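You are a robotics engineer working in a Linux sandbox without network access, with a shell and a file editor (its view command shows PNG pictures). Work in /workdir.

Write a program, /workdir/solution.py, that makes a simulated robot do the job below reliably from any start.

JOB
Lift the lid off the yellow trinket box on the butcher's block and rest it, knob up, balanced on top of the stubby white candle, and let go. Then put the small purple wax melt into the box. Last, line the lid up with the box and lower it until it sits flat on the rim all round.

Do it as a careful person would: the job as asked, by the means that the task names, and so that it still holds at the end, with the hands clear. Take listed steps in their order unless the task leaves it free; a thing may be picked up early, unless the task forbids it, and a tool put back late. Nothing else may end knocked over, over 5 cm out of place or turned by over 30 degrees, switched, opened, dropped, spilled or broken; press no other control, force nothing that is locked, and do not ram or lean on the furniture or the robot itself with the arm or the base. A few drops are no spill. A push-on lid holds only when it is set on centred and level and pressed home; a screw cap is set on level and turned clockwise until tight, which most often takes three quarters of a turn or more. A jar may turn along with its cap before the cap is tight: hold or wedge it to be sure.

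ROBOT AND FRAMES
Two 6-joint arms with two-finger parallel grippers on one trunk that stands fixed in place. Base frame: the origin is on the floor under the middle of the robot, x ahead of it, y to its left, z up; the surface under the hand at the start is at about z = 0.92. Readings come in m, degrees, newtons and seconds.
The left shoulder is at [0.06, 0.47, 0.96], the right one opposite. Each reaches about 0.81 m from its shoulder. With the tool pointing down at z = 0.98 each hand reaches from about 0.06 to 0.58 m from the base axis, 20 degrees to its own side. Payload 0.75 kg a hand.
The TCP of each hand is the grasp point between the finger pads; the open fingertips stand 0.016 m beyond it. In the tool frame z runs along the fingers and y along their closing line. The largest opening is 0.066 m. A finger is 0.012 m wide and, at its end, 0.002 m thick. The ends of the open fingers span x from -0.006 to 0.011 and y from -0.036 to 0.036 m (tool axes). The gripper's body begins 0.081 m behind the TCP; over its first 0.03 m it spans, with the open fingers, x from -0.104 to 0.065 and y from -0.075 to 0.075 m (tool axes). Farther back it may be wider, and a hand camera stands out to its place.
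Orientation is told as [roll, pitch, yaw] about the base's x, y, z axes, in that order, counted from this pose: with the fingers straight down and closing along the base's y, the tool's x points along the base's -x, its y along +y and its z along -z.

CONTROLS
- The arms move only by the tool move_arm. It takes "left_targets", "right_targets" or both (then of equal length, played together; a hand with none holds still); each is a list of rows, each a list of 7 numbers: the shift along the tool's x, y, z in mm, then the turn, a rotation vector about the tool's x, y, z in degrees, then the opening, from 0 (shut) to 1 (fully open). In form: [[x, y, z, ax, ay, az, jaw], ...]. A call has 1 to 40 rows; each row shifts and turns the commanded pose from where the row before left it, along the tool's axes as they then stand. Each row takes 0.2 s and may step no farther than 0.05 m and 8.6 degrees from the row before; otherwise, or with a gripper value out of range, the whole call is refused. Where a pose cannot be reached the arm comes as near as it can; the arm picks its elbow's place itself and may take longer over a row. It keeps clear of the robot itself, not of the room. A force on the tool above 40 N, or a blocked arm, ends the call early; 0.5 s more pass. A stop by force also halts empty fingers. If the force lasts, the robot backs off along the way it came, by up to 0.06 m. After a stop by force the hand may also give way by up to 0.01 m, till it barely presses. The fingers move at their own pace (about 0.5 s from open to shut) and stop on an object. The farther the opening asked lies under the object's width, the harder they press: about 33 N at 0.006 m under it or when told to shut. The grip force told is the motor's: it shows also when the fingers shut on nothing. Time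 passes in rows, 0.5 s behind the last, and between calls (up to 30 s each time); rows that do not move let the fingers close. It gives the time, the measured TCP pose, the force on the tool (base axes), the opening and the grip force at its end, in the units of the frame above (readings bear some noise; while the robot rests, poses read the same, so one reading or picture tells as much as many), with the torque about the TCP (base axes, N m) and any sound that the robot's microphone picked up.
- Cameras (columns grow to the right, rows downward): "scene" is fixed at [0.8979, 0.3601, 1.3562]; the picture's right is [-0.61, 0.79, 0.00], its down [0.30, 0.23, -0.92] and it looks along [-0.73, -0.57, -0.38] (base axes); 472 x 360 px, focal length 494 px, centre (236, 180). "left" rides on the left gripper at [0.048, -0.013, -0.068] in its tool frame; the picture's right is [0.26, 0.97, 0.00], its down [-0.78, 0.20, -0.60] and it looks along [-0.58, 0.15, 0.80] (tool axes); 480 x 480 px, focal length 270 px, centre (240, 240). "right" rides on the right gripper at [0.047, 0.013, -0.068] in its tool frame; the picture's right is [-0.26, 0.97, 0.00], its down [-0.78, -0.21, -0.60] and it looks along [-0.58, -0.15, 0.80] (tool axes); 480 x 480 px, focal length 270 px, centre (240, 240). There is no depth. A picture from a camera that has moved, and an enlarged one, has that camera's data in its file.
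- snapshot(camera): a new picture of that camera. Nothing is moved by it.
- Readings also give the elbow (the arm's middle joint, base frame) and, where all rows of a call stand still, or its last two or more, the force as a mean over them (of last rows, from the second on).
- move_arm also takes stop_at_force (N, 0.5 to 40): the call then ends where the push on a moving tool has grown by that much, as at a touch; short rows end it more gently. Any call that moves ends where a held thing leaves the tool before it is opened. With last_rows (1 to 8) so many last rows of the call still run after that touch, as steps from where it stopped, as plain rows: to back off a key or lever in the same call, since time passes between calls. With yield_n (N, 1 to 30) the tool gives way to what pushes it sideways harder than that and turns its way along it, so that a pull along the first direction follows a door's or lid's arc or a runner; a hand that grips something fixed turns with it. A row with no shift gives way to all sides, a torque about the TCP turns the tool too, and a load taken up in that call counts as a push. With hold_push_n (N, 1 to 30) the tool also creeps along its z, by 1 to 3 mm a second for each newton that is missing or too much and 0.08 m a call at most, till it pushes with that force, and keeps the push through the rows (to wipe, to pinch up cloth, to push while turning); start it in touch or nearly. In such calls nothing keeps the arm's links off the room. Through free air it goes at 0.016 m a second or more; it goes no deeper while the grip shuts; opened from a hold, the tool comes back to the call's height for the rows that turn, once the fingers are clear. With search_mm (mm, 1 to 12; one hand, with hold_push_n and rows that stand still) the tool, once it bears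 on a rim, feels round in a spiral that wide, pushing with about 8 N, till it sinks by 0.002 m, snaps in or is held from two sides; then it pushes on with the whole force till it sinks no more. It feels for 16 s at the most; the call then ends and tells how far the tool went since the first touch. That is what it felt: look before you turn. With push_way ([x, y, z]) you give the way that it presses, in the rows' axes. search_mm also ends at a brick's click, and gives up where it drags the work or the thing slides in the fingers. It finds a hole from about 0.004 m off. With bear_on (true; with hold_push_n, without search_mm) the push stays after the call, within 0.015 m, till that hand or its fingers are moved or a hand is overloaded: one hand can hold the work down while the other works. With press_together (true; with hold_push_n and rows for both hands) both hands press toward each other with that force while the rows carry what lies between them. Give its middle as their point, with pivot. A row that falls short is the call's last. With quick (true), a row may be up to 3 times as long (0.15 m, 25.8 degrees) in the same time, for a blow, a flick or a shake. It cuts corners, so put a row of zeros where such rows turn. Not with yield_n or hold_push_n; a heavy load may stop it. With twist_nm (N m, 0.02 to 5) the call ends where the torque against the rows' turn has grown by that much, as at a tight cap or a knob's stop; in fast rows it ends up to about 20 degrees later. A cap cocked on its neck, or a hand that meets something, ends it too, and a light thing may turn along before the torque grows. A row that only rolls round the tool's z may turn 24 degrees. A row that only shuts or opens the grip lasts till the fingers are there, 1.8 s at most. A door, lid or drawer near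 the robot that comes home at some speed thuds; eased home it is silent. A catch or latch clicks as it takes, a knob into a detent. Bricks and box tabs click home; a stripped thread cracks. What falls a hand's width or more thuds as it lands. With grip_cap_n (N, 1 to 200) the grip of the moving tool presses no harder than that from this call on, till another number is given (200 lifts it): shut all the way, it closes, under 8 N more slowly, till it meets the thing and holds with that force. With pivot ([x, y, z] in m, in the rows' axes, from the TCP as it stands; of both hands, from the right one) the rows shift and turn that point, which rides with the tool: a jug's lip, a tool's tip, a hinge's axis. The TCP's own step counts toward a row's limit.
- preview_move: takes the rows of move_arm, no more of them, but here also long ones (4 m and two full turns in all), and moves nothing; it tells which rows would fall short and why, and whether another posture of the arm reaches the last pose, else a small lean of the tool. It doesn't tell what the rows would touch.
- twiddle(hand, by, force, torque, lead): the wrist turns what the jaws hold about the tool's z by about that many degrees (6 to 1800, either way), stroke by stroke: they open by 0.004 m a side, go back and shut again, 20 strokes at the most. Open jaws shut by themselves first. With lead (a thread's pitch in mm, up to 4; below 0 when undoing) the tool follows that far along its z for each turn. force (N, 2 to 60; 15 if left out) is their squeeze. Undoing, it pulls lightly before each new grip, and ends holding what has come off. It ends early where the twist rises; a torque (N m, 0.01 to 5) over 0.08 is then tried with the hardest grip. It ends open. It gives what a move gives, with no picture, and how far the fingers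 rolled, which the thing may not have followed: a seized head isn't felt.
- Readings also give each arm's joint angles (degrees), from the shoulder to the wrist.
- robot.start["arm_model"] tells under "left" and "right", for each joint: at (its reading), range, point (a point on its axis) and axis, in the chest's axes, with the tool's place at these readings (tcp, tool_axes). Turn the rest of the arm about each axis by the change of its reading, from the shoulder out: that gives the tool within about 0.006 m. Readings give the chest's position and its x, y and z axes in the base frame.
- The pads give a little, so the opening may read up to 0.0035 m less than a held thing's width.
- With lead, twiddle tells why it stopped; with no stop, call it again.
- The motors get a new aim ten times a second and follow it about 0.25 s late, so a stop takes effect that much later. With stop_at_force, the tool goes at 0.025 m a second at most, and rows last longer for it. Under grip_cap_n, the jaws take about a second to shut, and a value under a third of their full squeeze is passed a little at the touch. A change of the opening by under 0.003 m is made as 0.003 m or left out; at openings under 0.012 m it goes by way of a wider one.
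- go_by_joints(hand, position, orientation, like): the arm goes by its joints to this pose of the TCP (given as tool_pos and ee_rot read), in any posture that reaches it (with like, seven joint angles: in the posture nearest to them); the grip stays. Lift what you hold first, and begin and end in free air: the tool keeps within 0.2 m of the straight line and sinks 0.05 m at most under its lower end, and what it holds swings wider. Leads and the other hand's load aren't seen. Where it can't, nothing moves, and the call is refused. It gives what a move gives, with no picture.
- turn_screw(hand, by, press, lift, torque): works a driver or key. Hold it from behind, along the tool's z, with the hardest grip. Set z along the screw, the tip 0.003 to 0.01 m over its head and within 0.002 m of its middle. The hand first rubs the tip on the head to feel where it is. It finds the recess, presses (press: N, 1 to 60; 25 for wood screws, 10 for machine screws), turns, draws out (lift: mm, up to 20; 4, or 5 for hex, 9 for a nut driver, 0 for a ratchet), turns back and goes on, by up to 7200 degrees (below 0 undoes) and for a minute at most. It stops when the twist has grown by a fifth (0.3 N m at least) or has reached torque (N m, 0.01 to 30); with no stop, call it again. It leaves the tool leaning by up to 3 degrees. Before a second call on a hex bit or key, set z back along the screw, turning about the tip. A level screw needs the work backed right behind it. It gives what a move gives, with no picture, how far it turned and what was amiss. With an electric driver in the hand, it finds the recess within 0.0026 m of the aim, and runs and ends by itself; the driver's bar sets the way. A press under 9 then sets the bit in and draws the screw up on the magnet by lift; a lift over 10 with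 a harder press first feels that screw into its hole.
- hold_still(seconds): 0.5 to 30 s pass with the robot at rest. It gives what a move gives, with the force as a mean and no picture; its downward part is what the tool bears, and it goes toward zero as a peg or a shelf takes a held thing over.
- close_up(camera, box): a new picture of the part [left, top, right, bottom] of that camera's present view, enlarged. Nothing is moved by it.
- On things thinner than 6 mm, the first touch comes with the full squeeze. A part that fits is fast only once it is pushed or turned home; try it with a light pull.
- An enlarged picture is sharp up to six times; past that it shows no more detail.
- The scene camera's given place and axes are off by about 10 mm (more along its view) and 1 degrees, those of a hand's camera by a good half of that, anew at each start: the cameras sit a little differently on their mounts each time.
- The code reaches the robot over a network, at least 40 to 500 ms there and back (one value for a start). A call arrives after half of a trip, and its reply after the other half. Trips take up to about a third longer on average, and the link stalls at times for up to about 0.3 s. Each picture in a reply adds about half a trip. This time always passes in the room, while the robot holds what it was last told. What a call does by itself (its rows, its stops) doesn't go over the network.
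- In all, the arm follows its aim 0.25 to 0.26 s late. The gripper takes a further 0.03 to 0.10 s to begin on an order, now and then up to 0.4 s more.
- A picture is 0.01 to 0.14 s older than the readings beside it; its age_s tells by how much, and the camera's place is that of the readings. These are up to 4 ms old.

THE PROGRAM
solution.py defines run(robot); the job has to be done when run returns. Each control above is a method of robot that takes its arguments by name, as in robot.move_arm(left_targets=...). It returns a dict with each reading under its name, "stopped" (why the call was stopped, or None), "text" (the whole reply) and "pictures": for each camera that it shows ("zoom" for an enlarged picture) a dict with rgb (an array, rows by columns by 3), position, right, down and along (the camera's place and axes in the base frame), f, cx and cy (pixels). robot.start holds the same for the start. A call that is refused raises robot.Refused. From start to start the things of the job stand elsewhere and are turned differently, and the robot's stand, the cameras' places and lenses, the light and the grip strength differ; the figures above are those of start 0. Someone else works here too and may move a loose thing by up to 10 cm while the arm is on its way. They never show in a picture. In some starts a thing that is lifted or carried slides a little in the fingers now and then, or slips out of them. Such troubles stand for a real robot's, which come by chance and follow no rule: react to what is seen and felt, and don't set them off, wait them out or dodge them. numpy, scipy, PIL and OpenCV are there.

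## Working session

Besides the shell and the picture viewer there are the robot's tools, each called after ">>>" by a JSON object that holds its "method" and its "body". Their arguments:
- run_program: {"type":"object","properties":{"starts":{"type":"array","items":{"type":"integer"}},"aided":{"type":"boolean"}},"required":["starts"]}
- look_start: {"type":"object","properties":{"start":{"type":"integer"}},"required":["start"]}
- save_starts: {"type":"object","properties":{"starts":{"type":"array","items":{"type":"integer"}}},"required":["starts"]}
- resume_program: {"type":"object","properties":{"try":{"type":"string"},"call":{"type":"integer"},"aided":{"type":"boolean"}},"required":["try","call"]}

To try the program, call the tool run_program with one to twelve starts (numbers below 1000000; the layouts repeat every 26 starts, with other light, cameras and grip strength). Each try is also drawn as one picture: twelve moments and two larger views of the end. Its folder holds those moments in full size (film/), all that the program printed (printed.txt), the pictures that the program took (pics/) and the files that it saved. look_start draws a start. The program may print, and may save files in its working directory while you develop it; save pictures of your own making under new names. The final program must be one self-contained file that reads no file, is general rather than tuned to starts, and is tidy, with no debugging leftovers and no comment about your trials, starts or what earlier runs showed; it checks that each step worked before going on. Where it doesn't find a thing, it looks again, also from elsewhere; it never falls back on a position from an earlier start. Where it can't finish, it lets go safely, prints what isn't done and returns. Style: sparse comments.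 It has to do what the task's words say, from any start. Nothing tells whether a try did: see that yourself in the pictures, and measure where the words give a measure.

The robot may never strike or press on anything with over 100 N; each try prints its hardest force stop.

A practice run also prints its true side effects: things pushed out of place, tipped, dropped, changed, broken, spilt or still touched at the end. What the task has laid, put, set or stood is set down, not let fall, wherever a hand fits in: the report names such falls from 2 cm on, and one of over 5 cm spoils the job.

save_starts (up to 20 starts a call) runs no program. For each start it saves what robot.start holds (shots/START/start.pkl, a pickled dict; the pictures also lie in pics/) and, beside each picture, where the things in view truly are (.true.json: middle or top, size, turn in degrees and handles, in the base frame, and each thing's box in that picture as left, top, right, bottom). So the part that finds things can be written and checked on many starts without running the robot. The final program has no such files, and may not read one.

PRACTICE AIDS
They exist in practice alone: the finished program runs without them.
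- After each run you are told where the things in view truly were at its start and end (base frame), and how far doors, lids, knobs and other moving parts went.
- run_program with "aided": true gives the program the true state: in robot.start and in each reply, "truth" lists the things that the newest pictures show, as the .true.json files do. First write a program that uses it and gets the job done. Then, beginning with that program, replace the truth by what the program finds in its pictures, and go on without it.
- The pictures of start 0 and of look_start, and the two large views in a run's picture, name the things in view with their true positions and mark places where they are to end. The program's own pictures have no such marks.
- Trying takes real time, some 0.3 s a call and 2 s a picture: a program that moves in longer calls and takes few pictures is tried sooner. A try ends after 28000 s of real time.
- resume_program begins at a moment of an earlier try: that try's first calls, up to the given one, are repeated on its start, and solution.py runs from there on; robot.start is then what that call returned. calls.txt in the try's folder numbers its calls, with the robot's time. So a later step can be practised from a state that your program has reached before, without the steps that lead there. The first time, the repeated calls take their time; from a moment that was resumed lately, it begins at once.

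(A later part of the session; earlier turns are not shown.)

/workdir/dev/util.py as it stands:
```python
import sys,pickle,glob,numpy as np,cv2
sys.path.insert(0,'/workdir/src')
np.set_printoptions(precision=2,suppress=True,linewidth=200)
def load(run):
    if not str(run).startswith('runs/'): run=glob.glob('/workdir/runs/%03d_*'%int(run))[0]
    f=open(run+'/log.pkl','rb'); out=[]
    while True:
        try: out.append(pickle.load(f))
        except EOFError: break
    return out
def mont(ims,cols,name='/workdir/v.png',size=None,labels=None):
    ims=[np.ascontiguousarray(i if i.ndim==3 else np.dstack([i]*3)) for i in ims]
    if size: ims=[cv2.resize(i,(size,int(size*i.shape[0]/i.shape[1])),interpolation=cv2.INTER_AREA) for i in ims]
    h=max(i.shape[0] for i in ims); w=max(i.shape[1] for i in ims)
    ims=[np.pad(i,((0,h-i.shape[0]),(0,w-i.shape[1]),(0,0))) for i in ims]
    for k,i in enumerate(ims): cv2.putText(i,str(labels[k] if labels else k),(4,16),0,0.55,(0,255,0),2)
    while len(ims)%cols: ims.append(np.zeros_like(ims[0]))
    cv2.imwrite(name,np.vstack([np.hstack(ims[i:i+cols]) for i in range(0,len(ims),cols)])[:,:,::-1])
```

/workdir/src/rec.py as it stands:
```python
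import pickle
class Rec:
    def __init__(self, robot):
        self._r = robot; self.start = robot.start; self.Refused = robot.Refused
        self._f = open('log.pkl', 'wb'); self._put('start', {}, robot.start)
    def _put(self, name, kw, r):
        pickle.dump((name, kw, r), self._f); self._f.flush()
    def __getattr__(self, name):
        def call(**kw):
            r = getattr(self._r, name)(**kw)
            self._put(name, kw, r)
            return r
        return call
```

View /workdir/v.png

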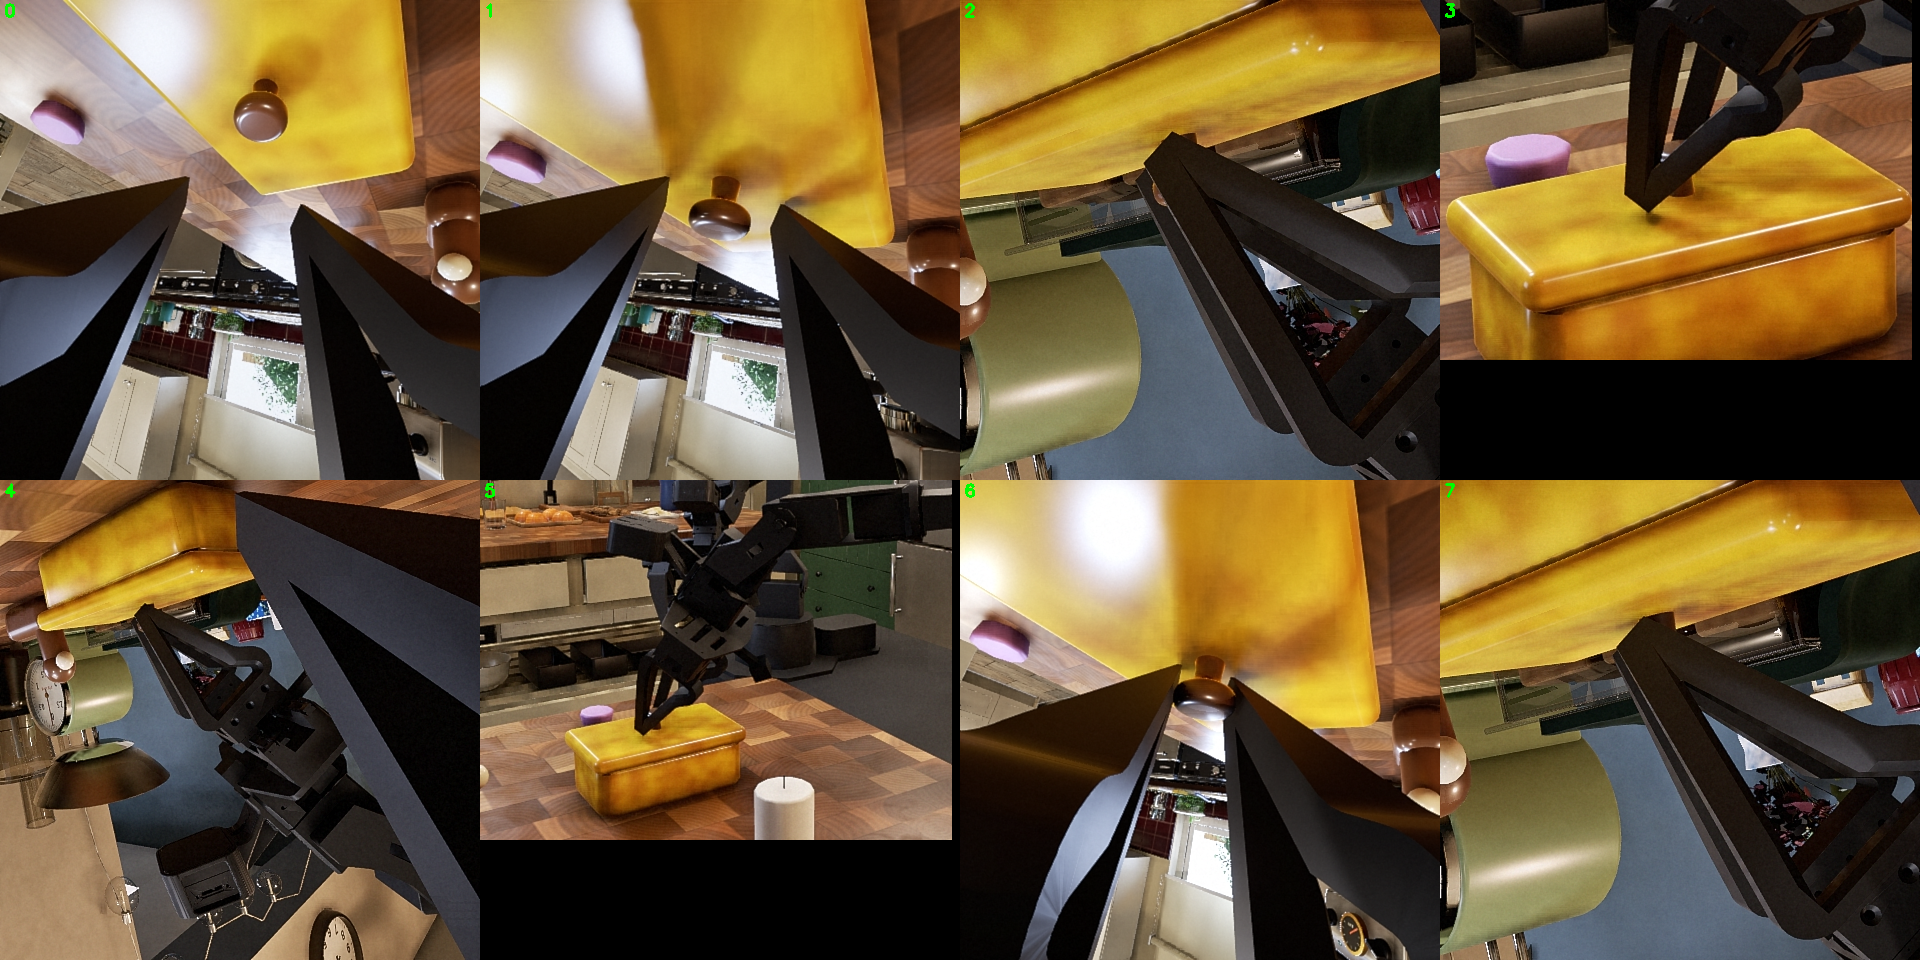

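View /workdir/v2.png

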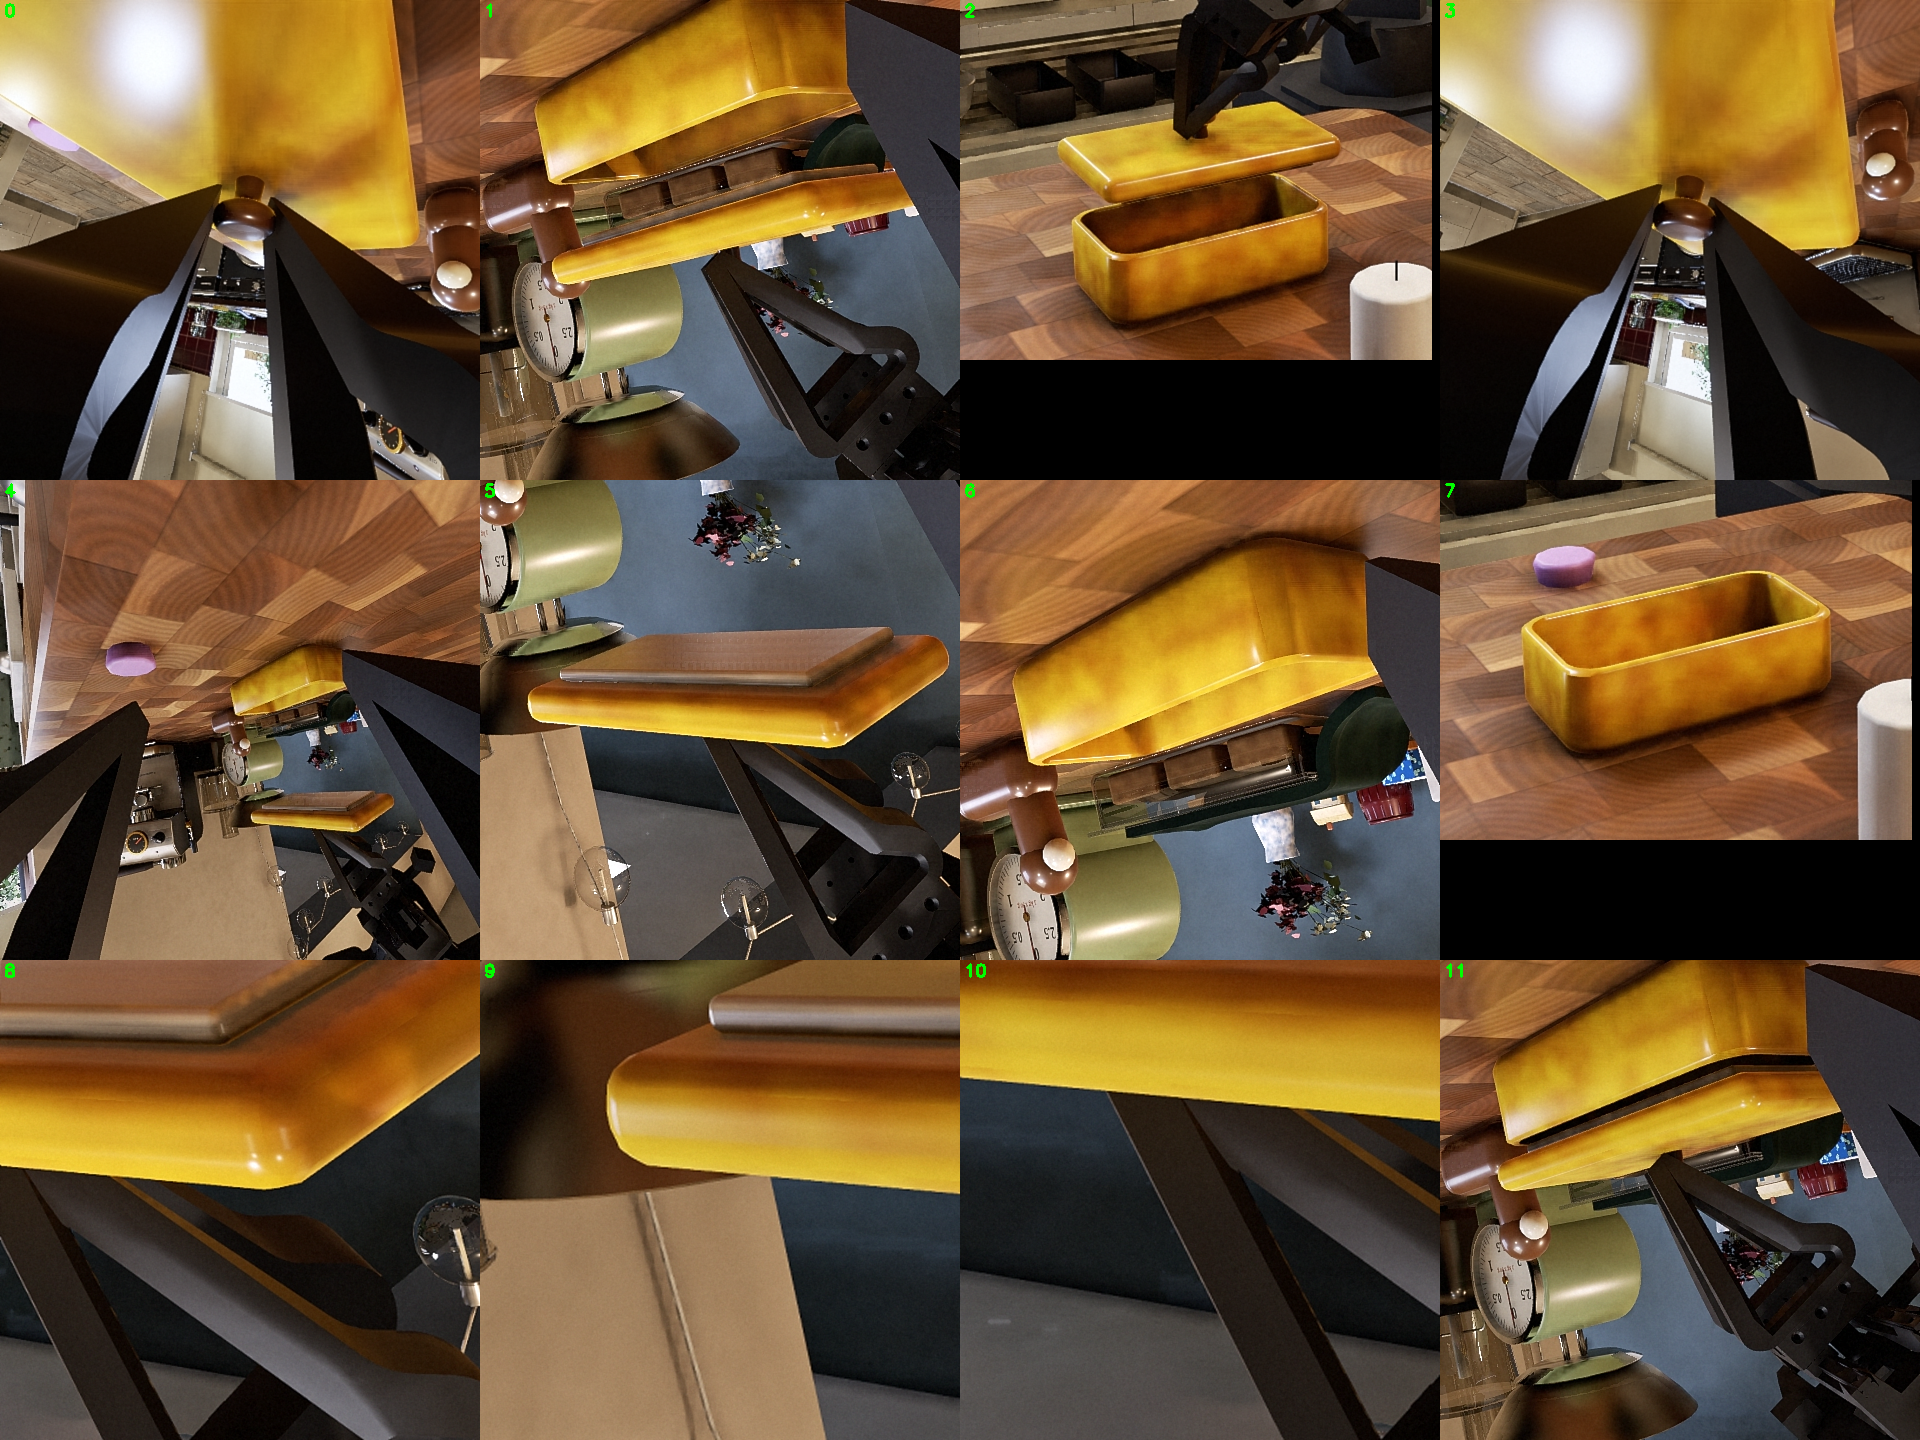

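```bash
cd /workdir; cat > src/s1_geom.py <<'E'
"""Trinket box: lid onto the candle, wax melt into the box, lid back onto the box."""
import cv2
import numpy as np

TABLE = 0.92
UP = np.array([0.0, 0.0, 1.0])
DOWN = np.diag([-1.0, 1.0, -1.0])
JOINTS = [0, 1, 3, 4, 5, 6]
SIDES = ("left", "right")
MM = 0.001
DEG = np.pi / 180
norm = np.linalg.norm


class GiveUp(Exception):
    pass


# ---------------------------------------------------------------- geometry

def rot(v):
    return cv2.Rodrigues(np.asarray(v, float))[0]


def rotvec(R):
    return cv2.Rodrigues(np.ascontiguousarray(R))[0].ravel()


def pose(R, p):
    T = np.eye(4)
    T[:3, :3], T[:3, 3] = R, p
    return T


def inv(T):
    return pose(T[:3, :3].T, -T[:3, :3].T @ T[:3, 3])


def apply(T, points):
    return np.asarray(points) @ T[:3, :3].T + T[:3, 3]


def nudged(T, twist):
    return pose(rot(twist[3:]) @ T[:3, :3], T[:3, 3] + twist[:3])


def lifted(T, height):
    return pose(T[:3, :3], T[:3, 3] + UP * height)


def gap(A, B):
    """The twist that takes pose A to pose B."""
    return np.r_[B[:3, 3] - A[:3, 3], rotvec(B[:3, :3] @ A[:3, :3].T)]


def axes_pose(axes, position):
    u, _, vt = np.linalg.svd(np.column_stack(axes))
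    return pose(u @ vt, position)


def standing(x, y, z=TABLE, yaw=0.0):
    return pose(rot(UP * yaw), [x, y, z])


def yaw_of(T):
    return np.arctan2(T[1, 0], T[0, 0])


def tilt_of(T):
    return np.arccos(np.clip(T[2, 2], -1, 1))


def wrap(angle, period=2 * np.pi):
    return (angle + period / 2) % period - period / 2


def tool_pose(position, heading, lean):
    """Fingers down, leaning by `lean` so that they point toward `heading`."""
    return pose(rot(UP * heading) @ rot([0, -lean, 0]) @ DOWN, position)


def read_pose(reply, side):
    roll, pitch, yaw = np.radians(reply[side + "_ee_rot"])
    return pose(rot([0, 0, yaw]) @ rot([0, pitch, 0]) @ rot([roll, 0, 0]) @ DOWN, reply[side + "_tool_pos"])


def picture_pose(picture):
    return axes_pose([picture[k] for k in ("right", "down", "along")], picture["position"])


class Chain:
    """Kinematics of one arm, as its motors see it."""

    def __init__(self, start, side):
        model = start["arm_model"][side]
        chest = axes_pose(start["chest axes"], start["chest position"])
        self.at = np.radians(model["at"])[JOINTS]
        self.range = np.radians(model["range"])[JOINTS]
        axis = np.array(model["axis"])[JOINTS] @ chest[:3, :3].T
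        self.axis = axis / norm(axis, axis=1, keepdims=True)
        self.point = apply(chest, model["point"])[JOINTS]
        self.home = chest @ axes_pose(model["tool_axes"], model["tcp"])
        self.shoulder = self.point[1]

    def links(self, q):
        R, t, axes, points = np.eye(3), np.zeros(3), [], []
        for a, p, turn in zip(self.axis, self.point, q - self.at):
            axes.append(R @ a)
            points.append(R @ p + t)
            R = R @ rot(a * turn)
            t = points[-1] - R @ p
        return pose(R, t) @ self.home, np.array(axes), np.array(points)

    def fk(self, q):
        return self.links(q)[0]

    def jacobian(self, q):
        T, axes, points = self.links(q)
        return T, np.vstack([np.cross(axes, T[:3, 3] - points).T, axes.T])

    def ik(self, goal, q):
        """Joint angles near q for that pose, and whether they reach it."""
        weight = np.array([1, 1, 1, 0.3, 0.3, 0.3])
        for _ in range(40):
            T, J = self.jacobian(q)
            e = gap(T, goal) * weight
            if norm(e) < 2e-5:
                return q, True
            J *= weight[:, None]
            step = np.linalg.solve(J.T @ J + 2e-5 * np.eye(6), J.T @ e)
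            q = np.clip(q + step * min(1, 0.3 / np.abs(step).max()), *self.range.T)
        return q, False

    def bearing(self, point):
        return np.arctan2(*(point[:2] - self.shoulder[:2])[::-1])

    def polar(self, bearing, radius, z):
        return np.r_[self.shoulder[:2] + radius * np.array([np.cos(bearing), np.sin(bearing)]), z]
E
cat > src/s2_rig.py <<'E'


# ---------------------------------------------------------------- calibration

class View:
    """One picture. Its pose T is the calibrated one."""

    def __init__(self, rig, camera, picture, hands):
        self.rig, self.camera, self.hands = rig, camera, hands
        self.rgb = np.ascontiguousarray(picture["rgb"][..., :3])
        self.f = picture["f"]
        self.centre = np.array([picture["cx"], picture["cy"]]) - 0.5
        self.size = np.array(self.rgb.shape[1::-1])
        self.given = picture_pose(picture)
        self.slack = np.zeros(6)
        self.q = None
        if camera in SIDES:
            self.q = rig.chain[camera].ik(self.given @ inv(rig.mount[camera]), hands[camera][0])[0]
        self.cache, self.stamp = {}, -1

    @property
    def T(self):
        if self.stamp != self.rig.stamp:
            self.pose, self.stamp = nudged(self.rig.camera_pose(self)[0], self.slack), self.rig.stamp
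        return self.pose

    def project(self, points):
        local = apply(inv(self.T), points)
        return local[..., :2] / np.maximum(local[..., 2:], 1e-3) * self.f + self.centre, local[..., 2]

    def rays(self, pixels):
        return np.c_[(pixels - self.centre) / self.f, np.ones(len(pixels))]

    def inside(self, pixels, margin=0):
        return ((pixels >= margin) & (pixels <= self.size - 1 - margin)).all(axis=-1)

    def on_plane(self, image, z, step):
        """The image as seen on the level plane at z over the work area; also the grid-to-picture map."""
        grid = np.array([[step, 0, AREA[0, 0]], [0, step, AREA[0, 1]], [0, 0, z]]) - np.outer(self.T[:3, 3], UP)
        H = np.array([[self.f, 0, self.centre[0]], [0, self.f, self.centre[1]], [0, 0, 1]]) @ self.T[:3, :3].T @ grid
        nx, ny = np.round((AREA[1] - AREA[0]) / step).astype(int)
        flat = cv2.warpPerspective(image, H, (nx, ny), flags=cv2.INTER_LINEAR | cv2.WARP_INVERSE_MAP)
        flat[H[2, 0] * np.arange(nx) + H[2, 1] * np.arange(ny)[:, None] + H[2, 2] < 0.02] = 0
        return flat, H


AREA = np.array([[0.15, -0.5], [0.85, 0.6]])


class Rig:
    """Errors of the joints, arm bases and camera mounts, found by matching the wood's pattern between views."""

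    ARM_SPREAD = np.r_[np.array([1, 1, 1, 2.5, 2.5, 2.5]) * DEG, [6 * MM] * 3, [0.4 * DEG] * 3,
                       [5 * MM] * 3, [0.6 * DEG] * 3, [0.5 * DEG] * 3]
    SCENE_SPREAD = np.r_[[12 * MM] * 3, [1 * DEG] * 3]
    VIEW_SPREAD = np.r_[[0.2 * MM] * 3, [0.03 * DEG] * 3]

    def __init__(self, start):
        self.chain = {s: Chain(start, s) for s in SIDES}
        self.mount = {s: inv(self.chain[s].home) @ picture_pose(start["pictures"][s]) for s in SIDES}
        n = len(self.ARM_SPREAD)
        self.part = {"left": slice(0, n), "right": slice(n, 2 * n), "scene": slice(2 * n, 2 * n + 6)}
        self.spread = np.r_[self.ARM_SPREAD, self.ARM_SPREAD, self.SCENE_SPREAD]
        self.x = np.zeros(len(self.spread))
        self.views, self.pairs, self.stamp = [], [], 0
        self.sift, self.matcher = cv2.SIFT_create(1500, contrastThreshold=0.015), cv2.BFMatcher()

    @staticmethod
    def levers(q):
        """Roughly how gravity loads the shoulder, the elbow and the wrist."""
        forearm = q[1] + q[2]
        return np.array([np.sin(q[1]), np.sin(forearm), np.sin(forearm + q[4]) * np.cos(q[3])])

    def links(self, side, q):
        x, chain = self.x[self.part[side]], self.chain[side]
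        q = q + x[:6] + np.r_[0, x[18:20] * self.levers(q)[:2], 0, x[20] * self.levers(q)[2], 0]
        shoulder = pose(np.eye(3), chain.shoulder)
        base = nudged(shoulder, x[6:12]) @ inv(shoulder)
        T, axes, points = chain.links(q)
        return base @ T, axes @ base[:3, :3].T, apply(base, points)

    def tool(self, side, q):
        return self.links(side, q)[0]

    def joints(self, side, goal, q):
        """Motor angles near q that truly bring the tool to that pose, and whether they do."""
        chain = self.chain[side]
        for _ in range(3):
            q, reached = chain.ik(goal @ inv(self.tool(side, q)) @ chain.fk(q), q)
        return q, reached

    def camera_pose(self, view):
        """A view's pose and how it changes with the errors of its camera."""
        x = self.x[self.part[view.camera]]
        if view.camera == "scene":
            return nudged(view.given, x), np.eye(6)
        tool, axes, points = self.links(view.camera, view.q)
        T = tool @ nudged(self.mount[view.camera], x[12:18])
        place, R = T[:3, 3], tool[:3, :3]
        J = np.zeros((6, len(x)))
        J[:3, :6], J[3:, :6] = np.cross(axes, place - points).T, axes.T
        J[:, 6:12] = np.eye(6)
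        J[:3, 9:12] = np.cross(np.eye(3), place - points[1]).T
        J[:3, 12:15] = J[3:, 15:18] = R
        J[:, 18:] = J[:, [1, 2, 4]] * self.levers(view.q)
        return T, J

    def features(self, view):
        grey = cv2.cvtColor(view.rgb, cv2.COLOR_RGB2GRAY)
        hue, sat, val = cv2.split(cv2.cvtColor(cv2.GaussianBlur(view.rgb, (0, 0), 1), cv2.COLOR_RGB2HSV))
        wood = ((hue < 20) | (hue > 165)) & (val > 40) & (sat > 30)
        wood = cv2.erode(wood.astype(np.uint8) * 255, np.ones((5, 5)))
        flat, H = view.on_plane(grey, TABLE, MM)
        mask = (view.on_plane(wood, TABLE, MM)[0] > 200).astype(np.uint8)
        keys, codes = self.sift.detectAndCompute(flat, mask)
        if len(keys) < 20:
            return None
        spots = np.array([k.pt for k in keys]) - 0.25
        pixels = np.c_[spots, np.ones(len(spots))] @ H.T
        return spots * MM, view.rays(pixels[:, :2] / pixels[:, 2:]), codes

    def add(self, view):
        view.marks = self.features(view)
        if view.marks is None:
            return
        for i, other in enumerate(self.views):
            if view.camera == other.camera == "scene":
                continue
            near = self.matcher.knnMatch(other.marks[2], view.marks[2], k=2)
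            m = np.array([(a.queryIdx, a.trainIdx) for a, b in near if a.distance < 0.8 * b.distance], int)
            m = m.reshape(-1, 2)
            m = m[norm(other.marks[0][m[:, 0]] - view.marks[0][m[:, 1]], axis=1) < 0.12]
            if len(m) < 10:
                continue
            H, good = cv2.findHomography(other.marks[0][m[:, 0]], view.marks[0][m[:, 1]], cv2.RANSAC, 1.5 * MM)
            if H is not None and good.sum() >= 10:
                m = m[good.ravel() > 0]
                m = m[np.linspace(0, len(m) - 1, min(len(m), 40)).astype(int)]
                self.pairs.append((i, len(self.views), other.marks[1][m[:, 0]], view.marks[1][m[:, 1]]))
        self.views.append(view)

    @staticmethod
    def landing(view, rays):
        """Where rays meet the table, how that moves with the camera, and its covariance."""
        d = rays @ view.T[:3, :3].T
        arm = d * ((TABLE - view.T[2, 3]) / np.minimum(d[:, 2], -0.05))[:, None]
        P = np.concatenate([np.broadcast_to(np.eye(2), (len(d), 2, 2)), -arm[:, :2, None] / arm[:, 2:, None]], 2)
        turn = np.cross(arm[:, None, :], P)
        cover = turn @ turn.transpose(0, 2, 1) * (0.4 / view.f) ** 2 + np.eye(2) * (0.15 * MM) ** 2
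        return view.T[:2, 3] + arm[:, :2], np.concatenate([P, turn], 2), cover

    def solve(self, widths=(6, 3, 2)):
        n, count = len(self.x), len(self.views)
        spread = np.r_[self.spread, np.concatenate(
            [self.VIEW_SPREAD * (1 if v.camera in SIDES else 0.01) for v in self.views])]
        for width in widths:
            A, b = np.zeros((6 * count, 6 * count)), np.zeros(6 * count)
            self.support = dict.fromkeys(self.part, 0)
            for i, j, rays_i, rays_j in self.pairs:
                xi, Ji, Ci = self.landing(self.views[i], rays_i)
                xj, Jj, Cj = self.landing(self.views[j], rays_j)
                e, J, W = (xi - xj)[..., None], np.concatenate([Ji, -Jj], 2), np.linalg.inv(Ci + Cj)
                misfit = e.transpose(0, 2, 1) @ W @ e
                JW = J.transpose(0, 2, 1) @ W / (1 + misfit / width ** 2) / 3
                k = np.r_[6 * i:6 * i + 6, 6 * j:6 * j + 6]
                A[np.ix_(k, k)] += (JW @ J).sum(0)
                b[k] += (JW @ e).sum(0).ravel()
                for v in (self.views[i], self.views[j]):
                    self.support[v.camera] += int((misfit < 6).sum())
            G = np.c_[np.zeros((6 * count, n)), np.eye(6 * count)]
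            for i, v in enumerate(self.views):
                G[6 * i:6 * i + 6, self.part[v.camera]] = self.camera_pose(v)[1]
            G *= spread
            z = np.concatenate([self.x] + [v.slack for v in self.views]) / spread
            z = spread * (z - np.linalg.solve(G.T @ A @ G + np.eye(len(z)), G.T @ b + z))
            self.x, self.stamp = z[:n], self.stamp + 1
            for i, v in enumerate(self.views):
                v.slack = z[n + 6 * i:n + 6 * i + 6]
E
cat > dev/e5.py <<'E'
class Arm:
    def __init__(self, robot, side):
        self.robot, self.side = robot, side
        self.chain = Chain(robot.start, side); self.aim = read_pose(robot.start, side); self.jaw = 1.0
    def go(self, B, rest=3):
        A = self.aim
        w = rotvec(A[:3, :3].T @ B[:3, :3]); d = B[:3, 3] - A[:3, 3]
        n = int(max(1, np.ceil(norm(d) / 0.03), np.ceil(np.degrees(norm(w)) / 6)))
        rows = [[*(1000 * (A[:3, :3] @ rot(w * i / n)).T @ d / n), *np.degrees(w / n), self.jaw] for i in range(n)] + [[0]*6 + [self.jaw]] * rest
        r = self.robot.move_arm(**{self.side + '_targets': [[float(x) for x in r] for r in rows]})
        self.aim = B
        if r['stopped']: print('STOP', r['stopped'])
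def run(robot):
    robot = Rec(robot)
    T = {t['name']: np.array(t['centre']) for t in robot.start['truth'] if 'centre' in t}
    box, candle, melt = T['yellow trinket box'], T['stubby candle'], T['lavender wax melt']
    arms = {s: Arm(robot, s) for s in SIDES}
    last = {'scene': robot.start['pictures']['scene']}
    def zoom(cam, p, size):
        pic = last[cam]; T = picture_pose(pic); x = apply(inv(T), p); u = x[:2] / x[2] * pic['f'] + [pic['cx'], pic['cy']]; h = size / 2 / x[2] * pic['f']
        H, W = pic['rgb'].shape[:2]
        if not (0 < u[0] < W and 0 < u[1] < H): return
        return robot.close_up(camera=cam, box=[int(max(0, u[0] - h)), int(max(0, u[1] - h * H / W)), int(min(W, u[0] + h)), int(min(H, u[1] + h * H / W))])
    def at(a, da, r, z, lean, yaw):
        b = a.chain.bearing(box) + da * DEG
        return tool_pose(a.chain.polar(b, r, z), b + yaw * DEG, lean * DEG)
    for a in arms.values(): a.go(at(a, 0, 0.32, 1.17, 0, 0), 0)
    robot.snapshot(camera='scene')
    zoom('scene', box, 0.3); zoom('scene', candle, 0.25); zoom('scene', melt, 0.25)
    for s, a in arms.items():
        k = 1 if s == 'left' else -1
        for i, p in enumerate([(0, 0.40, 1.17, 0, 0), (14 * k, 0.44, 1.13, 5, -45 * k), (5 * k, 0.52, 1.09, 25, -10 * k), (-8 * k, 0.45, 1.13, 5, 45 * k), (0, 0.58, 1.12, 35, 0), (0, 0.47, 1.13, 15, 0)]):
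            a.jaw = [1, 1, 0.6, 1, 0.3, 1][i]
            a.go(at(a, *p))
            last[s] = robot.snapshot(camera=s)['pictures'][s]
            if i in (0, 5):
                zoom(s, box + [0, 0, 0.01], 0.22); zoom(s, candle, 0.17); zoom(s, melt, 0.12)
        a.go(at(a, 0, 0.32, 1.17, 0, 0), 0)
E
cat src/s1_geom.py src/s2_rig.py src/rec.py dev/e5.py > solution.py
```

```text
(no output)
```

>>> {"method": "run_program", "body": {"starts": [0,1,5,7,10,12,15,17,18,19,24,25], "aided": true}}

```text
start 0: the program ran to its end; ended at 54 s after 42 calls; force stops 0; side effects: none; picture: runs/007_start0/film.png
truly, at the start (base frame, m): trinket box lid middle [0.54, -0.12, 0.972], turned 0.0 degrees; stubby candle middle [0.385, 0.004, 0.962], turned 115.0 degrees; lavender wax melt middle [0.355, -0.094, 0.927], turned 100.0 degrees; yellow trinket box middle [0.54, -0.12, 0.94], turned 0.0 degrees
truly, at the end (base frame, m): trinket box lid middle [0.54, -0.12, 0.972], turned 0.0 degrees; stubby candle middle [0.385, 0.004, 0.962], turned 115.0 degrees; lavender wax melt middle [0.355, -0.094, 0.927], turned 100.0 degrees; yellow trinket box middle [0.54, -0.12, 0.94], turned 0.0 degrees
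truly, parts that move: left block drawer slides from 0 (shut) to 343 (open) mm: 0 at the start, 0 to 0 on the way, 0 at the end

start 1: the program ran to its end; ended at 41 s after 43 calls; force stops 0; side effects: none; picture: runs/007_start1/film.png
truly, at the start (base frame, m): trinket box lid middle [0.49, -0.07, 0.972], turned 0.0 degrees; stubby candle middle [0.53, 0.193, 0.962], turned -141.0 degrees; lavender wax melt middle [0.352, -0.189, 0.927], turned 159.0 degrees; yellow trinket box middle [0.49, -0.07, 0.94], turned 0.0 degrees
truly, at the end (base frame, m): trinket box lid middle [0.49, -0.07, 0.972], turned 0.0 degrees; stubby candle middle [0.53, 0.193, 0.962], turned -141.0 degrees; lavender wax melt middle [0.352, -0.189, 0.927], turned 159.0 degrees; yellow trinket box middle [0.49, -0.07, 0.94], turned 0.0 degrees
truly, parts that move: left block drawer slides from 0 (shut) to 343 (open) mm: 0 at the start, 0 to 0 on the way, 0 at the end

start 5: the program ran to its end; ended at 50 s after 43 calls; force stops 0; side effects: none; picture: runs/007_start5/film.png
truly, at the start (base frame, m): trinket box lid middle [0.54, 0.13, 0.972], turned 0.0 degrees; stubby candle middle [0.578, 0.224, 0.962], turned 97.0 degrees; lavender wax melt middle [0.352, -0.047, 0.927], turned 72.0 degrees; yellow trinket box middle [0.54, 0.13, 0.94], turned 0.0 degrees
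truly, at the end (base frame, m): trinket box lid middle [0.54, 0.13, 0.972], turned 0.0 degrees; stubby candle middle [0.578, 0.224, 0.962], turned 97.0 degrees; lavender wax melt middle [0.352, -0.047, 0.927], turned 72.0 degrees; yellow trinket box middle [0.54, 0.13, 0.94], turned 0.0 degrees
truly, parts that move: left block drawer slides from 0 (shut) to 343 (open) mm: 0 at the start, 0 to 0 on the way, 0 at the end

start 7: the program ran to its end; ended at 48 s after 44 calls; force stops 0; side effects: none; picture: runs/007_start7/film.png
truly, at the start (base frame, m): trinket box lid middle [0.49, 0.03, 0.972], turned 0.0 degrees; stubby candle middle [0.475, 0.232, 0.962], turned -46.0 degrees; lavender wax melt middle [0.359, -0.137, 0.927], turned -115.0 degrees; yellow trinket box middle [0.49, 0.03, 0.94], turned 0.0 degrees; dog figurine middle [0.684, 0.09, 0.966], turned 0.0 degrees
truly, at the end (base frame, m): trinket box lid middle [0.49, 0.03, 0.972], turned 0.0 degrees; stubby candle middle [0.475, 0.232, 0.962], turned -46.0 degrees; lavender wax melt middle [0.359, -0.137, 0.927], turned -115.0 degrees; yellow trinket box middle [0.49, 0.03, 0.94], turned 0.0 degrees
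truly, parts that move: left block drawer slides from 0 (shut) to 343 (open) mm: 0 at the start, 0 to 0 on the way, 0 at the end

start 10: the program ran to its end; ended at 48 s after 43 calls; force stops 0; side effects: none; picture: runs/007_start10/film.png
truly, at the start (base frame, m): trinket box lid middle [0.49, -0.07, 0.972], turned 0.0 degrees; stubby candle middle [0.528, 0.208, 0.962], turned -126.0 degrees; lavender wax melt middle [0.347, -0.205, 0.927], turned -38.0 degrees; yellow trinket box middle [0.49, -0.07, 0.94], turned 0.0 degrees
truly, at the end (base frame, m): trinket box lid middle [0.49, -0.07, 0.972], turned 0.0 degrees; stubby candle middle [0.528, 0.208, 0.962], turned -126.0 degrees; lavender wax melt middle [0.347, -0.205, 0.927], turned -38.0 degrees; yellow trinket box middle [0.49, -0.07, 0.94], turned 0.0 degrees
truly, parts that move: left block drawer slides from 0 (shut) to 343 (open) mm: 0 at the start, 0 to 0 on the way, 0 at the end

start 12: the program ran to its end; ended at 47 s after 42 calls; force stops 0; side effects: none; picture: runs/007_start12/film.png
truly, at the start (base frame, m): trinket box lid middle [0.49, 0.13, 0.972], turned 0.0 degrees; stubby candle middle [0.601, 0.269, 0.962], turned 106.0 degrees; lavender wax melt middle [0.278, -0.044, 0.927], turned 22.0 degrees; yellow trinket box middle [0.49, 0.13, 0.94], turned 0.0 degrees; dog figurine middle [0.684, 0.19, 0.966], turned 0.0 degrees; flapjack middle [0.674, 0.434, 0.937], turned -15.0 degrees
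truly, at the end (base frame, m): trinket box lid middle [0.49, 0.13, 0.972], turned 0.0 degrees; stubby candle middle [0.601, 0.269, 0.962], turned 106.0 degrees; lavender wax melt middle [0.278, -0.044, 0.927], turned 22.0 degrees; yellow trinket box middle [0.49, 0.13, 0.94], turned 0.0 degrees; dog figurine middle [0.684, 0.19, 0.966], turned 0.0 degrees
truly, parts that move: left block drawer slides from 0 (shut) to 343 (open) mm: 0 at the start, 0 to 0 on the way, 0 at the end

start 15: the program ran to its end; ended at 42 s after 43 calls; force stops 0; side effects: none; picture: runs/007_start15/film.png
truly, at the start (base frame, m): trinket box lid middle [0.49, 0.03, 0.972], turned 0.0 degrees; stubby candle middle [0.479, 0.264, 0.962], turned 98.0 degrees; lavender wax melt middle [0.478, -0.081, 0.927], turned 106.0 degrees; yellow trinket box middle [0.49, 0.03, 0.94], turned 0.0 degrees
truly, at the end (base frame, m): trinket box lid middle [0.49, 0.03, 0.972], turned 0.0 degrees; stubby candle middle [0.479, 0.264, 0.962], turned 98.0 degrees; lavender wax melt middle [0.478, -0.081, 0.927], turned 106.0 degrees; yellow trinket box middle [0.49, 0.03, 0.94], turned 0.0 degrees
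truly, parts that move: left block drawer slides from 0 (shut) to 343 (open) mm: 0 at the start, 0 to 0 on the way, 0 at the end

start 17: the program ran to its end; ended at 45 s after 43 calls; force stops 0; side effects: none; picture: runs/007_start17/film.png
truly, at the start (base frame, m): trinket box lid middle [0.49, 0.03, 0.972], turned 0.0 degrees; stubby candle middle [0.592, 0.109, 0.962], turned 180.0 degrees; lavender wax melt middle [0.346, -0.131, 0.927], turned -101.0 degrees; yellow trinket box middle [0.49, 0.03, 0.94], turned 0.0 degrees; dog figurine middle [0.684, 0.09, 0.966], turned 0.0 degrees
truly, at the end (base frame, m): trinket box lid middle [0.49, 0.03, 0.972], turned 0.0 degrees; stubby candle middle [0.592, 0.109, 0.962], turned 180.0 degrees; lavender wax melt middle [0.346, -0.131, 0.927], turned -101.0 degrees; yellow trinket box middle [0.49, 0.03, 0.94], turned 0.0 degrees
truly, parts that move: left block drawer slides from 0 (shut) to 343 (open) mm: 0 at the start, 0 to 0 on the way, 0 at the end

start 18: the program ran to its end; ended at 55 s after 44 calls; force stops 0; side effects: none; picture: runs/007_start18/film.png
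truly, at the start (base frame, m): trinket box lid middle [0.49, 0.08, 0.972], turned 0.0 degrees; stubby candle middle [0.492, 0.197, 0.962], turned 78.0 degrees; lavender wax melt middle [0.316, 0.018, 0.927], turned -142.0 degrees; yellow trinket box middle [0.49, 0.08, 0.94], turned 0.0 degrees; dog figurine middle [0.684, 0.14, 0.966], turned 0.0 degrees
truly, at the end (base frame, m): trinket box lid middle [0.49, 0.08, 0.972], turned 0.0 degrees; stubby candle middle [0.492, 0.197, 0.962], turned 78.0 degrees; lavender wax melt middle [0.316, 0.018, 0.927], turned -142.0 degrees; yellow trinket box middle [0.49, 0.08, 0.94], turned 0.0 degrees; dog figurine middle [0.684, 0.14, 0.966], turned 0.0 degrees
truly, parts that move: left block drawer slides from 0 (shut) to 343 (open) mm: 0 at the start, 0 to 0 on the way, 0 at the end

start 19: the program ran to its end; ended at 39 s after 43 calls; force stops 0; side effects: none; picture: runs/007_start19/film.png
truly, at the start (base frame, m): trinket box lid middle [0.49, 0.08, 0.972], turned 0.0 degrees; stubby candle middle [0.576, 0.229, 0.962], turned 32.0 degrees; lavender wax melt middle [0.311, 0.118, 0.927], turned -114.0 degrees; yellow trinket box middle [0.49, 0.08, 0.94], turned 0.0 degrees; flapjack middle [0.674, 0.384, 0.937], turned -15.0 degrees
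truly, at the end (base frame, m): trinket box lid middle [0.49, 0.08, 0.972], turned 0.0 degrees; stubby candle middle [0.576, 0.229, 0.962], turned 32.0 degrees; lavender wax melt middle [0.311, 0.118, 0.927], turned -114.0 degrees; yellow trinket box middle [0.49, 0.08, 0.94], turned 0.0 degrees
truly, parts that move: left block drawer slides from 0 (shut) to 343 (open) mm: 0 at the start, 0 to 0 on the way, 0 at the end

start 24: the program ran to its end; ended at 46 s after 43 calls; force stops 0; side effects: none; picture: runs/007_start24/film.png
truly, at the start (base frame, m): trinket box lid middle [0.54, -0.12, 0.972], turned 0.0 degrees; stubby candle middle [0.475, 0.056, 0.962], turned -37.0 degrees; lavender wax melt middle [0.338, -0.128, 0.927], turned -140.0 degrees; yellow trinket box middle [0.54, -0.12, 0.94], turned 0.0 degrees
truly, at the end (base frame, m): trinket box lid middle [0.54, -0.12, 0.972], turned 0.0 degrees; stubby candle middle [0.475, 0.056, 0.962], turned -37.0 degrees; lavender wax melt middle [0.338, -0.128, 0.927], turned -140.0 degrees; yellow trinket box middle [0.54, -0.12, 0.94], turned 0.0 degrees
truly, parts that move: left block drawer slides from 0 (shut) to 343 (open) mm: 0 at the start, 0 to 0 on the way, 0 at the end

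start 25: the program ran to its end; ended at 42 s after 44 calls; force stops 0; side effects: none; picture: runs/007_start25/film.png
truly, at the start (base frame, m): trinket box lid middle [0.54, 0.08, 0.972], turned 0.0 degrees; stubby candle middle [0.427, 0.149, 0.962], turned 108.0 degrees; lavender wax melt middle [0.369, 0.023, 0.927], turned 54.0 degrees; yellow trinket box middle [0.54, 0.08, 0.94], turned 0.0 degrees
truly, at the end (base frame, m): trinket box lid middle [0.54, 0.08, 0.972], turned 0.0 degrees; stubby candle middle [0.427, 0.149, 0.962], turned 108.0 degrees; lavender wax melt middle [0.369, 0.023, 0.927], turned 54.0 degrees; yellow trinket box middle [0.54, 0.08, 0.94], turned 0.0 degrees
truly, parts that move: left block drawer slides from 0 (shut) to 343 (open) mm: 0 at the start, 0 to 0 on the way, 0 at the end
```

```bash
cd /workdir
cat > dev/ba.py <<'E'
from util import *
import time
exec(open('/workdir/src/s1_geom.py').read()); exec(open('/workdir/src/s2_rig.py').read())
def hands_of(r): return {s:(np.radians(r[s+'_joint angles'])[JOINTS], r[s+'_gripper_width']) for s in SIDES}
def truth(L):
    T={}
    for n,k,r in L[::-1]:
        for t in r.get('truth',[]): T[t['name']]=t
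    return T
def build(run,use=lambda v:True):
    L=load(run); st=L[0][2]; rig=Rig(st); h=hands_of(st); V=[]
    for n,k,r in L:
        if 'left_joint angles' in r: h=hands_of(r)
        for c,p in r['pictures'].items():
            v=View(rig,k['camera'] if c=='zoom' else c,p,h); v.zoom=c=='zoom'; v.truth=r.get('truth'); V.append(v)
    for v in V:
        if (v.zoom==(v.camera=='scene')) and use(v): rig.add(v)
    rig.solve((300,100,30,10,5,3,2,2,2))
    return rig,V,L
if __name__=='__main__':
    for run in sorted(glob.glob('runs/007_*')):
        t=time.time(); rig,V,L=build(run)
        print(run,'%.1fs'%(time.time()-t),rig.support,'slack',np.std([v.slack for v in rig.views],0)/([MM]*3+[DEG]*3))
        for s in SIDES:
            x=rig.x[rig.part[s]]; print('  ',x[:6]/DEG,x[6:9]/MM,x[9:12]/DEG,x[12:15]/MM,x[15:18]/DEG,x[18:]/DEG)
        x=rig.x[-6:]; print('   scene',x[:3]/MM,x[3:]/DEG)
        rig.sift=rig.matcher=None
        pickle.dump((rig,V,truth(L)),open('dev/'+run[5:]+'.pkl','wb'))
E
python3 dev/ba.py | sed 's/  */ /g'
```

```text
runs/007_start0 5.0s {'left': 2318, 'right': 2634, 'scene': 474} slack [0.1 0.09 0.08 0.01 0.01 0.01]
 [ 0.7 0.16 0.42 -3.7 2.47 0.71] [-0.34 -1.79 1.45] [ 0.22 0.01 -0.11] [-4.04 2.14 -0.4 ] [-0.03 0.38 -0.05] [ 0.29 -0.15 0.1 ]
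 [ 0.59 -0.34 0.04 -1.43 1.31 1.51] [ 2.37 3.61 -3.3 ] [-0.06 0.08 0.09] [-0.67 -0.43 4.44] [ 0.25 -0.37 0.09] [ 0.02 -0.02 0.02]
 scene [-8.1 -7.27 1.93] [-0.7 -0.05 -0.12]
runs/007_start1 5.6s {'left': 3014, 'right': 2924, 'scene': 854} slack [0.05 0.04 0.02 0. 0. 0.01]
 [ 0.69 -0.03 -0.06 -3.2 -0.13 -0.07] [ 1.11 -5.02 -2.13] [ 0.14 -0.01 -0.11] [ 0.98 0. -5.24] [ 0.04 -0.02 0. ] [-0.07 -0.03 -0.02]
 [ 0.91 -0.03 0.01 -2.42 -0.58 -3.3 ] [ 1.07 1.36 -2.09] [-0.04 -0.03 0.14] [-0.2 -0.2 -0.31] [ 0.16 -0.41 -0.19] [ 0.09 -0.06 -0. ]
 scene [-8.74 14.67 -0.36] [0.04 0.07 0.06]
runs/007_start10 5.6s {'left': 2971, 'right': 3091, 'scene': 398} slack [0.06 0.05 0.07 0.01 0.01 0.01]
 [-0.2 -0.08 -0.2 0.29 -1.88 -2.02] [ 0.63 -2.99 -2.76] [-0.19 0.37 0.03] [ 0.71 7.82 -3.04] [0.42 0.12 0.02] [-0.02 -0.31 0.1 ]
 [ 0.46 0.17 -0.11 -1.16 -3.57 1.78] [-1.67 0.22 -3.04] [ 0.23 -0.15 0.07] [-0.17 2.4 1.26] [ 0. -0. 0.07] [ 0.17 -0.03 -0.04]
 scene [ 4.16 11.11 5.38] [-0.8 -0.14 0.51]
runs/007_start12 4.7s {'left': 1959, 'right': 2177, 'scene': 322} slack [0.05 0.02 0.03 0.01 0.01 0.01]
 [ 0.23 0.12 0.39 -0.86 0.38 -2.83] [-0.13 -1.31 -1.27] [ 0.13 -0.34 -0.04] [ 1.93 -0.61 0.13] [ 0.03 -0.09 0.16] [-0.03 0.03 0.1 ]
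 [ 0.07 0.28 0.07 -0.35 1.07 1.32] [ 1.22 0.7 -1.63] [ 0. -0.28 0.01] [-0.27 -5.13 1.09] [-0.02 -0.29 0.14] [-0.01 -0.14 0.04]
 scene [-4.37 2.44 -8.94] [-0.12 1.1 0.19]
runs/007_start15 5.3s {'left': 3126, 'right': 3326, 'scene': 1142} slack [0.05 0.03 0.05 0.01 0. 0.01]
 [ 0.27 -0.22 -0.38 -1.6 -0.41 2.88] [-0.27 -1.7 -4.3 ] [ 0.01 0.25 -0.04] [-1.5 1.68 -0.2 ] [-0.64 0.36 -0.18] [ 0.3 -0.29 0.11]
 [ 0.23 -0.26 -0.1 -0.21 -2.6 1.27] [-1.38 1.83 -4.17] [0.08 0.16 0.04] [-4.74 1.28 0.92] [ 0.39 -0.29 0.04] [ 0.1 -0.09 -0.01]
 scene [ 6.59 -0.53 5.86] [ 0.29 -0.34 0.17]
runs/007_start17 4.6s {'left': 2517, 'right': 2975, 'scene': 952} slack [0.05 0.04 0.04 0.01 0.01 0.01]
 [-0.44 0.19 0.34 0.16 1.17 1.69] [-0.05 -1.1 1.08] [ 0.2 -0.31 0.07] [ 0.28 -2.87 -9.98] [ 0.09 0. -0.06] [ 0.01 -0.13 0.11]
 [-0.83 -0.45 0.29 3.88 -0.12 0.91] [ 1.11 -2.67 -0.09] [ 0.33 0.32 -0.13] [-2.47 0.83 -2.6 ] [ 0.75 -0.26 0.03] [ 0.11 -0.07 0.05]
 scene [-4.23 15.08 -1.1 ] [ 0.95 0.11 -0.56]
runs/007_start18 3.4s {'left': 2110, 'right': 2030, 'scene': 544} slack [0.05 0.05 0.03 0.01 0.01 0.01]
 [ 0.17 0.13 0.33 -2.16 -0.13 -0.98] [-4.06 0.6 -0.62] [ 0.2 -0.23 -0.03] [ 2.45 -6.35 0.93] [ 0.12 -0.17 0.13] [ 0.07 -0.09 0.07]
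 [-1.39 -0.1 -0.06 7.13 0.45 0.65] [ 3.11 -2.44 -3.03] [ 0.47 0.06 -0.22] [ 1.14 -4.16 5.99] [-0.08 -0.69 0.09] [ 0.21 -0.18 -0.03]
 scene [ 3.81 7.37 -0.09] [-0.18 0.15 0.9 ]
runs/007_start19 3.1s {'left': 1546, 'right': 1880, 'scene': 578} slack [0.04 0.04 0.02 0.01 0. 0.01]
 [-0.87 0.28 -0.32 3.2 -0.82 -0.17] [-0.87 1.56 -2.2 ] [-0.07 -0.07 0.14] [-0.67 1.63 -3.43] [ 0.16 -0.18 -0.01] [-0.1 -0.2 0.07]
 [ 0.03 0.34 0.11 -0.41 -0.08 -0.9 ] [ 1.06 -1.14 1.21] [-0.12 -0.23 0.01] [-1.81 -9.97 4.63] [-0.28 0.04 0.06] [-0.05 0.01 0.05]
 scene [-0.78 -1.69 3.35] [ 0.18 -0.09 -0.39]
runs/007_start24 3.6s {'left': 2144, 'right': 1687, 'scene': 935} slack [0.05 0.05 0.05 0.01 0.01 0. ]
 [-0.59 0.01 0.24 2.54 -0.87 0.28] [ 1.52 -0.48 -3.03] [-0.19 -0.09 0.09] [-0.57 1.64 -2.95] [ 0.28 -0.07 -0.03] [ 0.18 -0.24 0.05]
 [ 0.51 0.19 -0.18 -2.18 -1.15 -2.8 ] [-2.84 3.2 -4.81] [-0.24 -0.25 0.08] [-2.25 4.77 3.7 ] [ 0.67 0.27 -0.23] [ 0.05 -0.21 -0.06]
 scene [ 5.3 -10.85 3.28] [ 0.19 -0.24 -0.57]
runs/007_start25 3.5s {'left': 1696, 'right': 1512, 'scene': 252} slack [0.03 0.04 0.02 0. 0. 0. ]
 [ 0.16 -0.3 0. -1.05 -1.3 -0.56] [-3.86 -1.78 -5.28] [-0.13 0.13 -0.03] [ 0.35 4.01 -2.8 ] [-0.23 -0.25 -0.02] [ 0.22 -0.25 -0.02]
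 [-0.12 -0.11 0.32 0.26 0.18 -1.79] [ 3.37 3.27 -2.41] [-0.05 -0.12 -0.02] [-8.94 -1.92 11.54] [ 0.22 0.09 -0.11] [-0.1 0.06 -0.14]
 scene [ 1.95 -5.94 2.78] [-0.65 0.26 0.02]
runs/007_start5 3.8s {'left': 1631, 'right': 1956, 'scene': 403} slack [0.03 0.04 0.03 0. 0. 0. ]
 [-0.01 -0.12 0.14 0.02 -0.1 -2.54] [ 0.09 -0.32 -2.09] [-0.06 0.11 0. ] [ 5.33 4.77 -5.63] [0.48 0.06 0.07] [ 0.07 -0.11 0.03]
 [-0.33 0.17 0.27 1.35 -0.87 1.84] [-0.97 0.31 -1.13] [ 0.01 -0.2 -0.05] [ 5.06 2.37 -7. ] [-0.06 0.37 0.09] [-0.13 -0.14 0.12]
 scene [ 3.56 0.02 -2.98] [-1.29 0.08 1.03]
runs/007_start7 3.5s {'left': 2010, 'right': 2313, 'scene': 571} slack [0.04 0.03 0.02 0. 0. 0.01]
 [ 0.05 0.23 0.17 0.41 -1.52 3.93] [-2.19 -0.37 -0.98] [ 0.16 -0.34 -0.01] [ 8.05 -3.35 -7.56] [-0.42 0.04 -0.21] [ 0.09 -0.08 0.06]
 [-1.09 -0.08 -0.41 3.18 1.89 0.19] [ 2.74 -2.08 -2.6 ] [ 0.2 0.12 -0.17] [-5.54 2. 4.95] [-0.27 -0.03 -0.03] [ 0.12 -0.05 -0.01]
 scene [ -2.18 9.82 -25.68] [ 0.25 1.3 -0.4 ]
```

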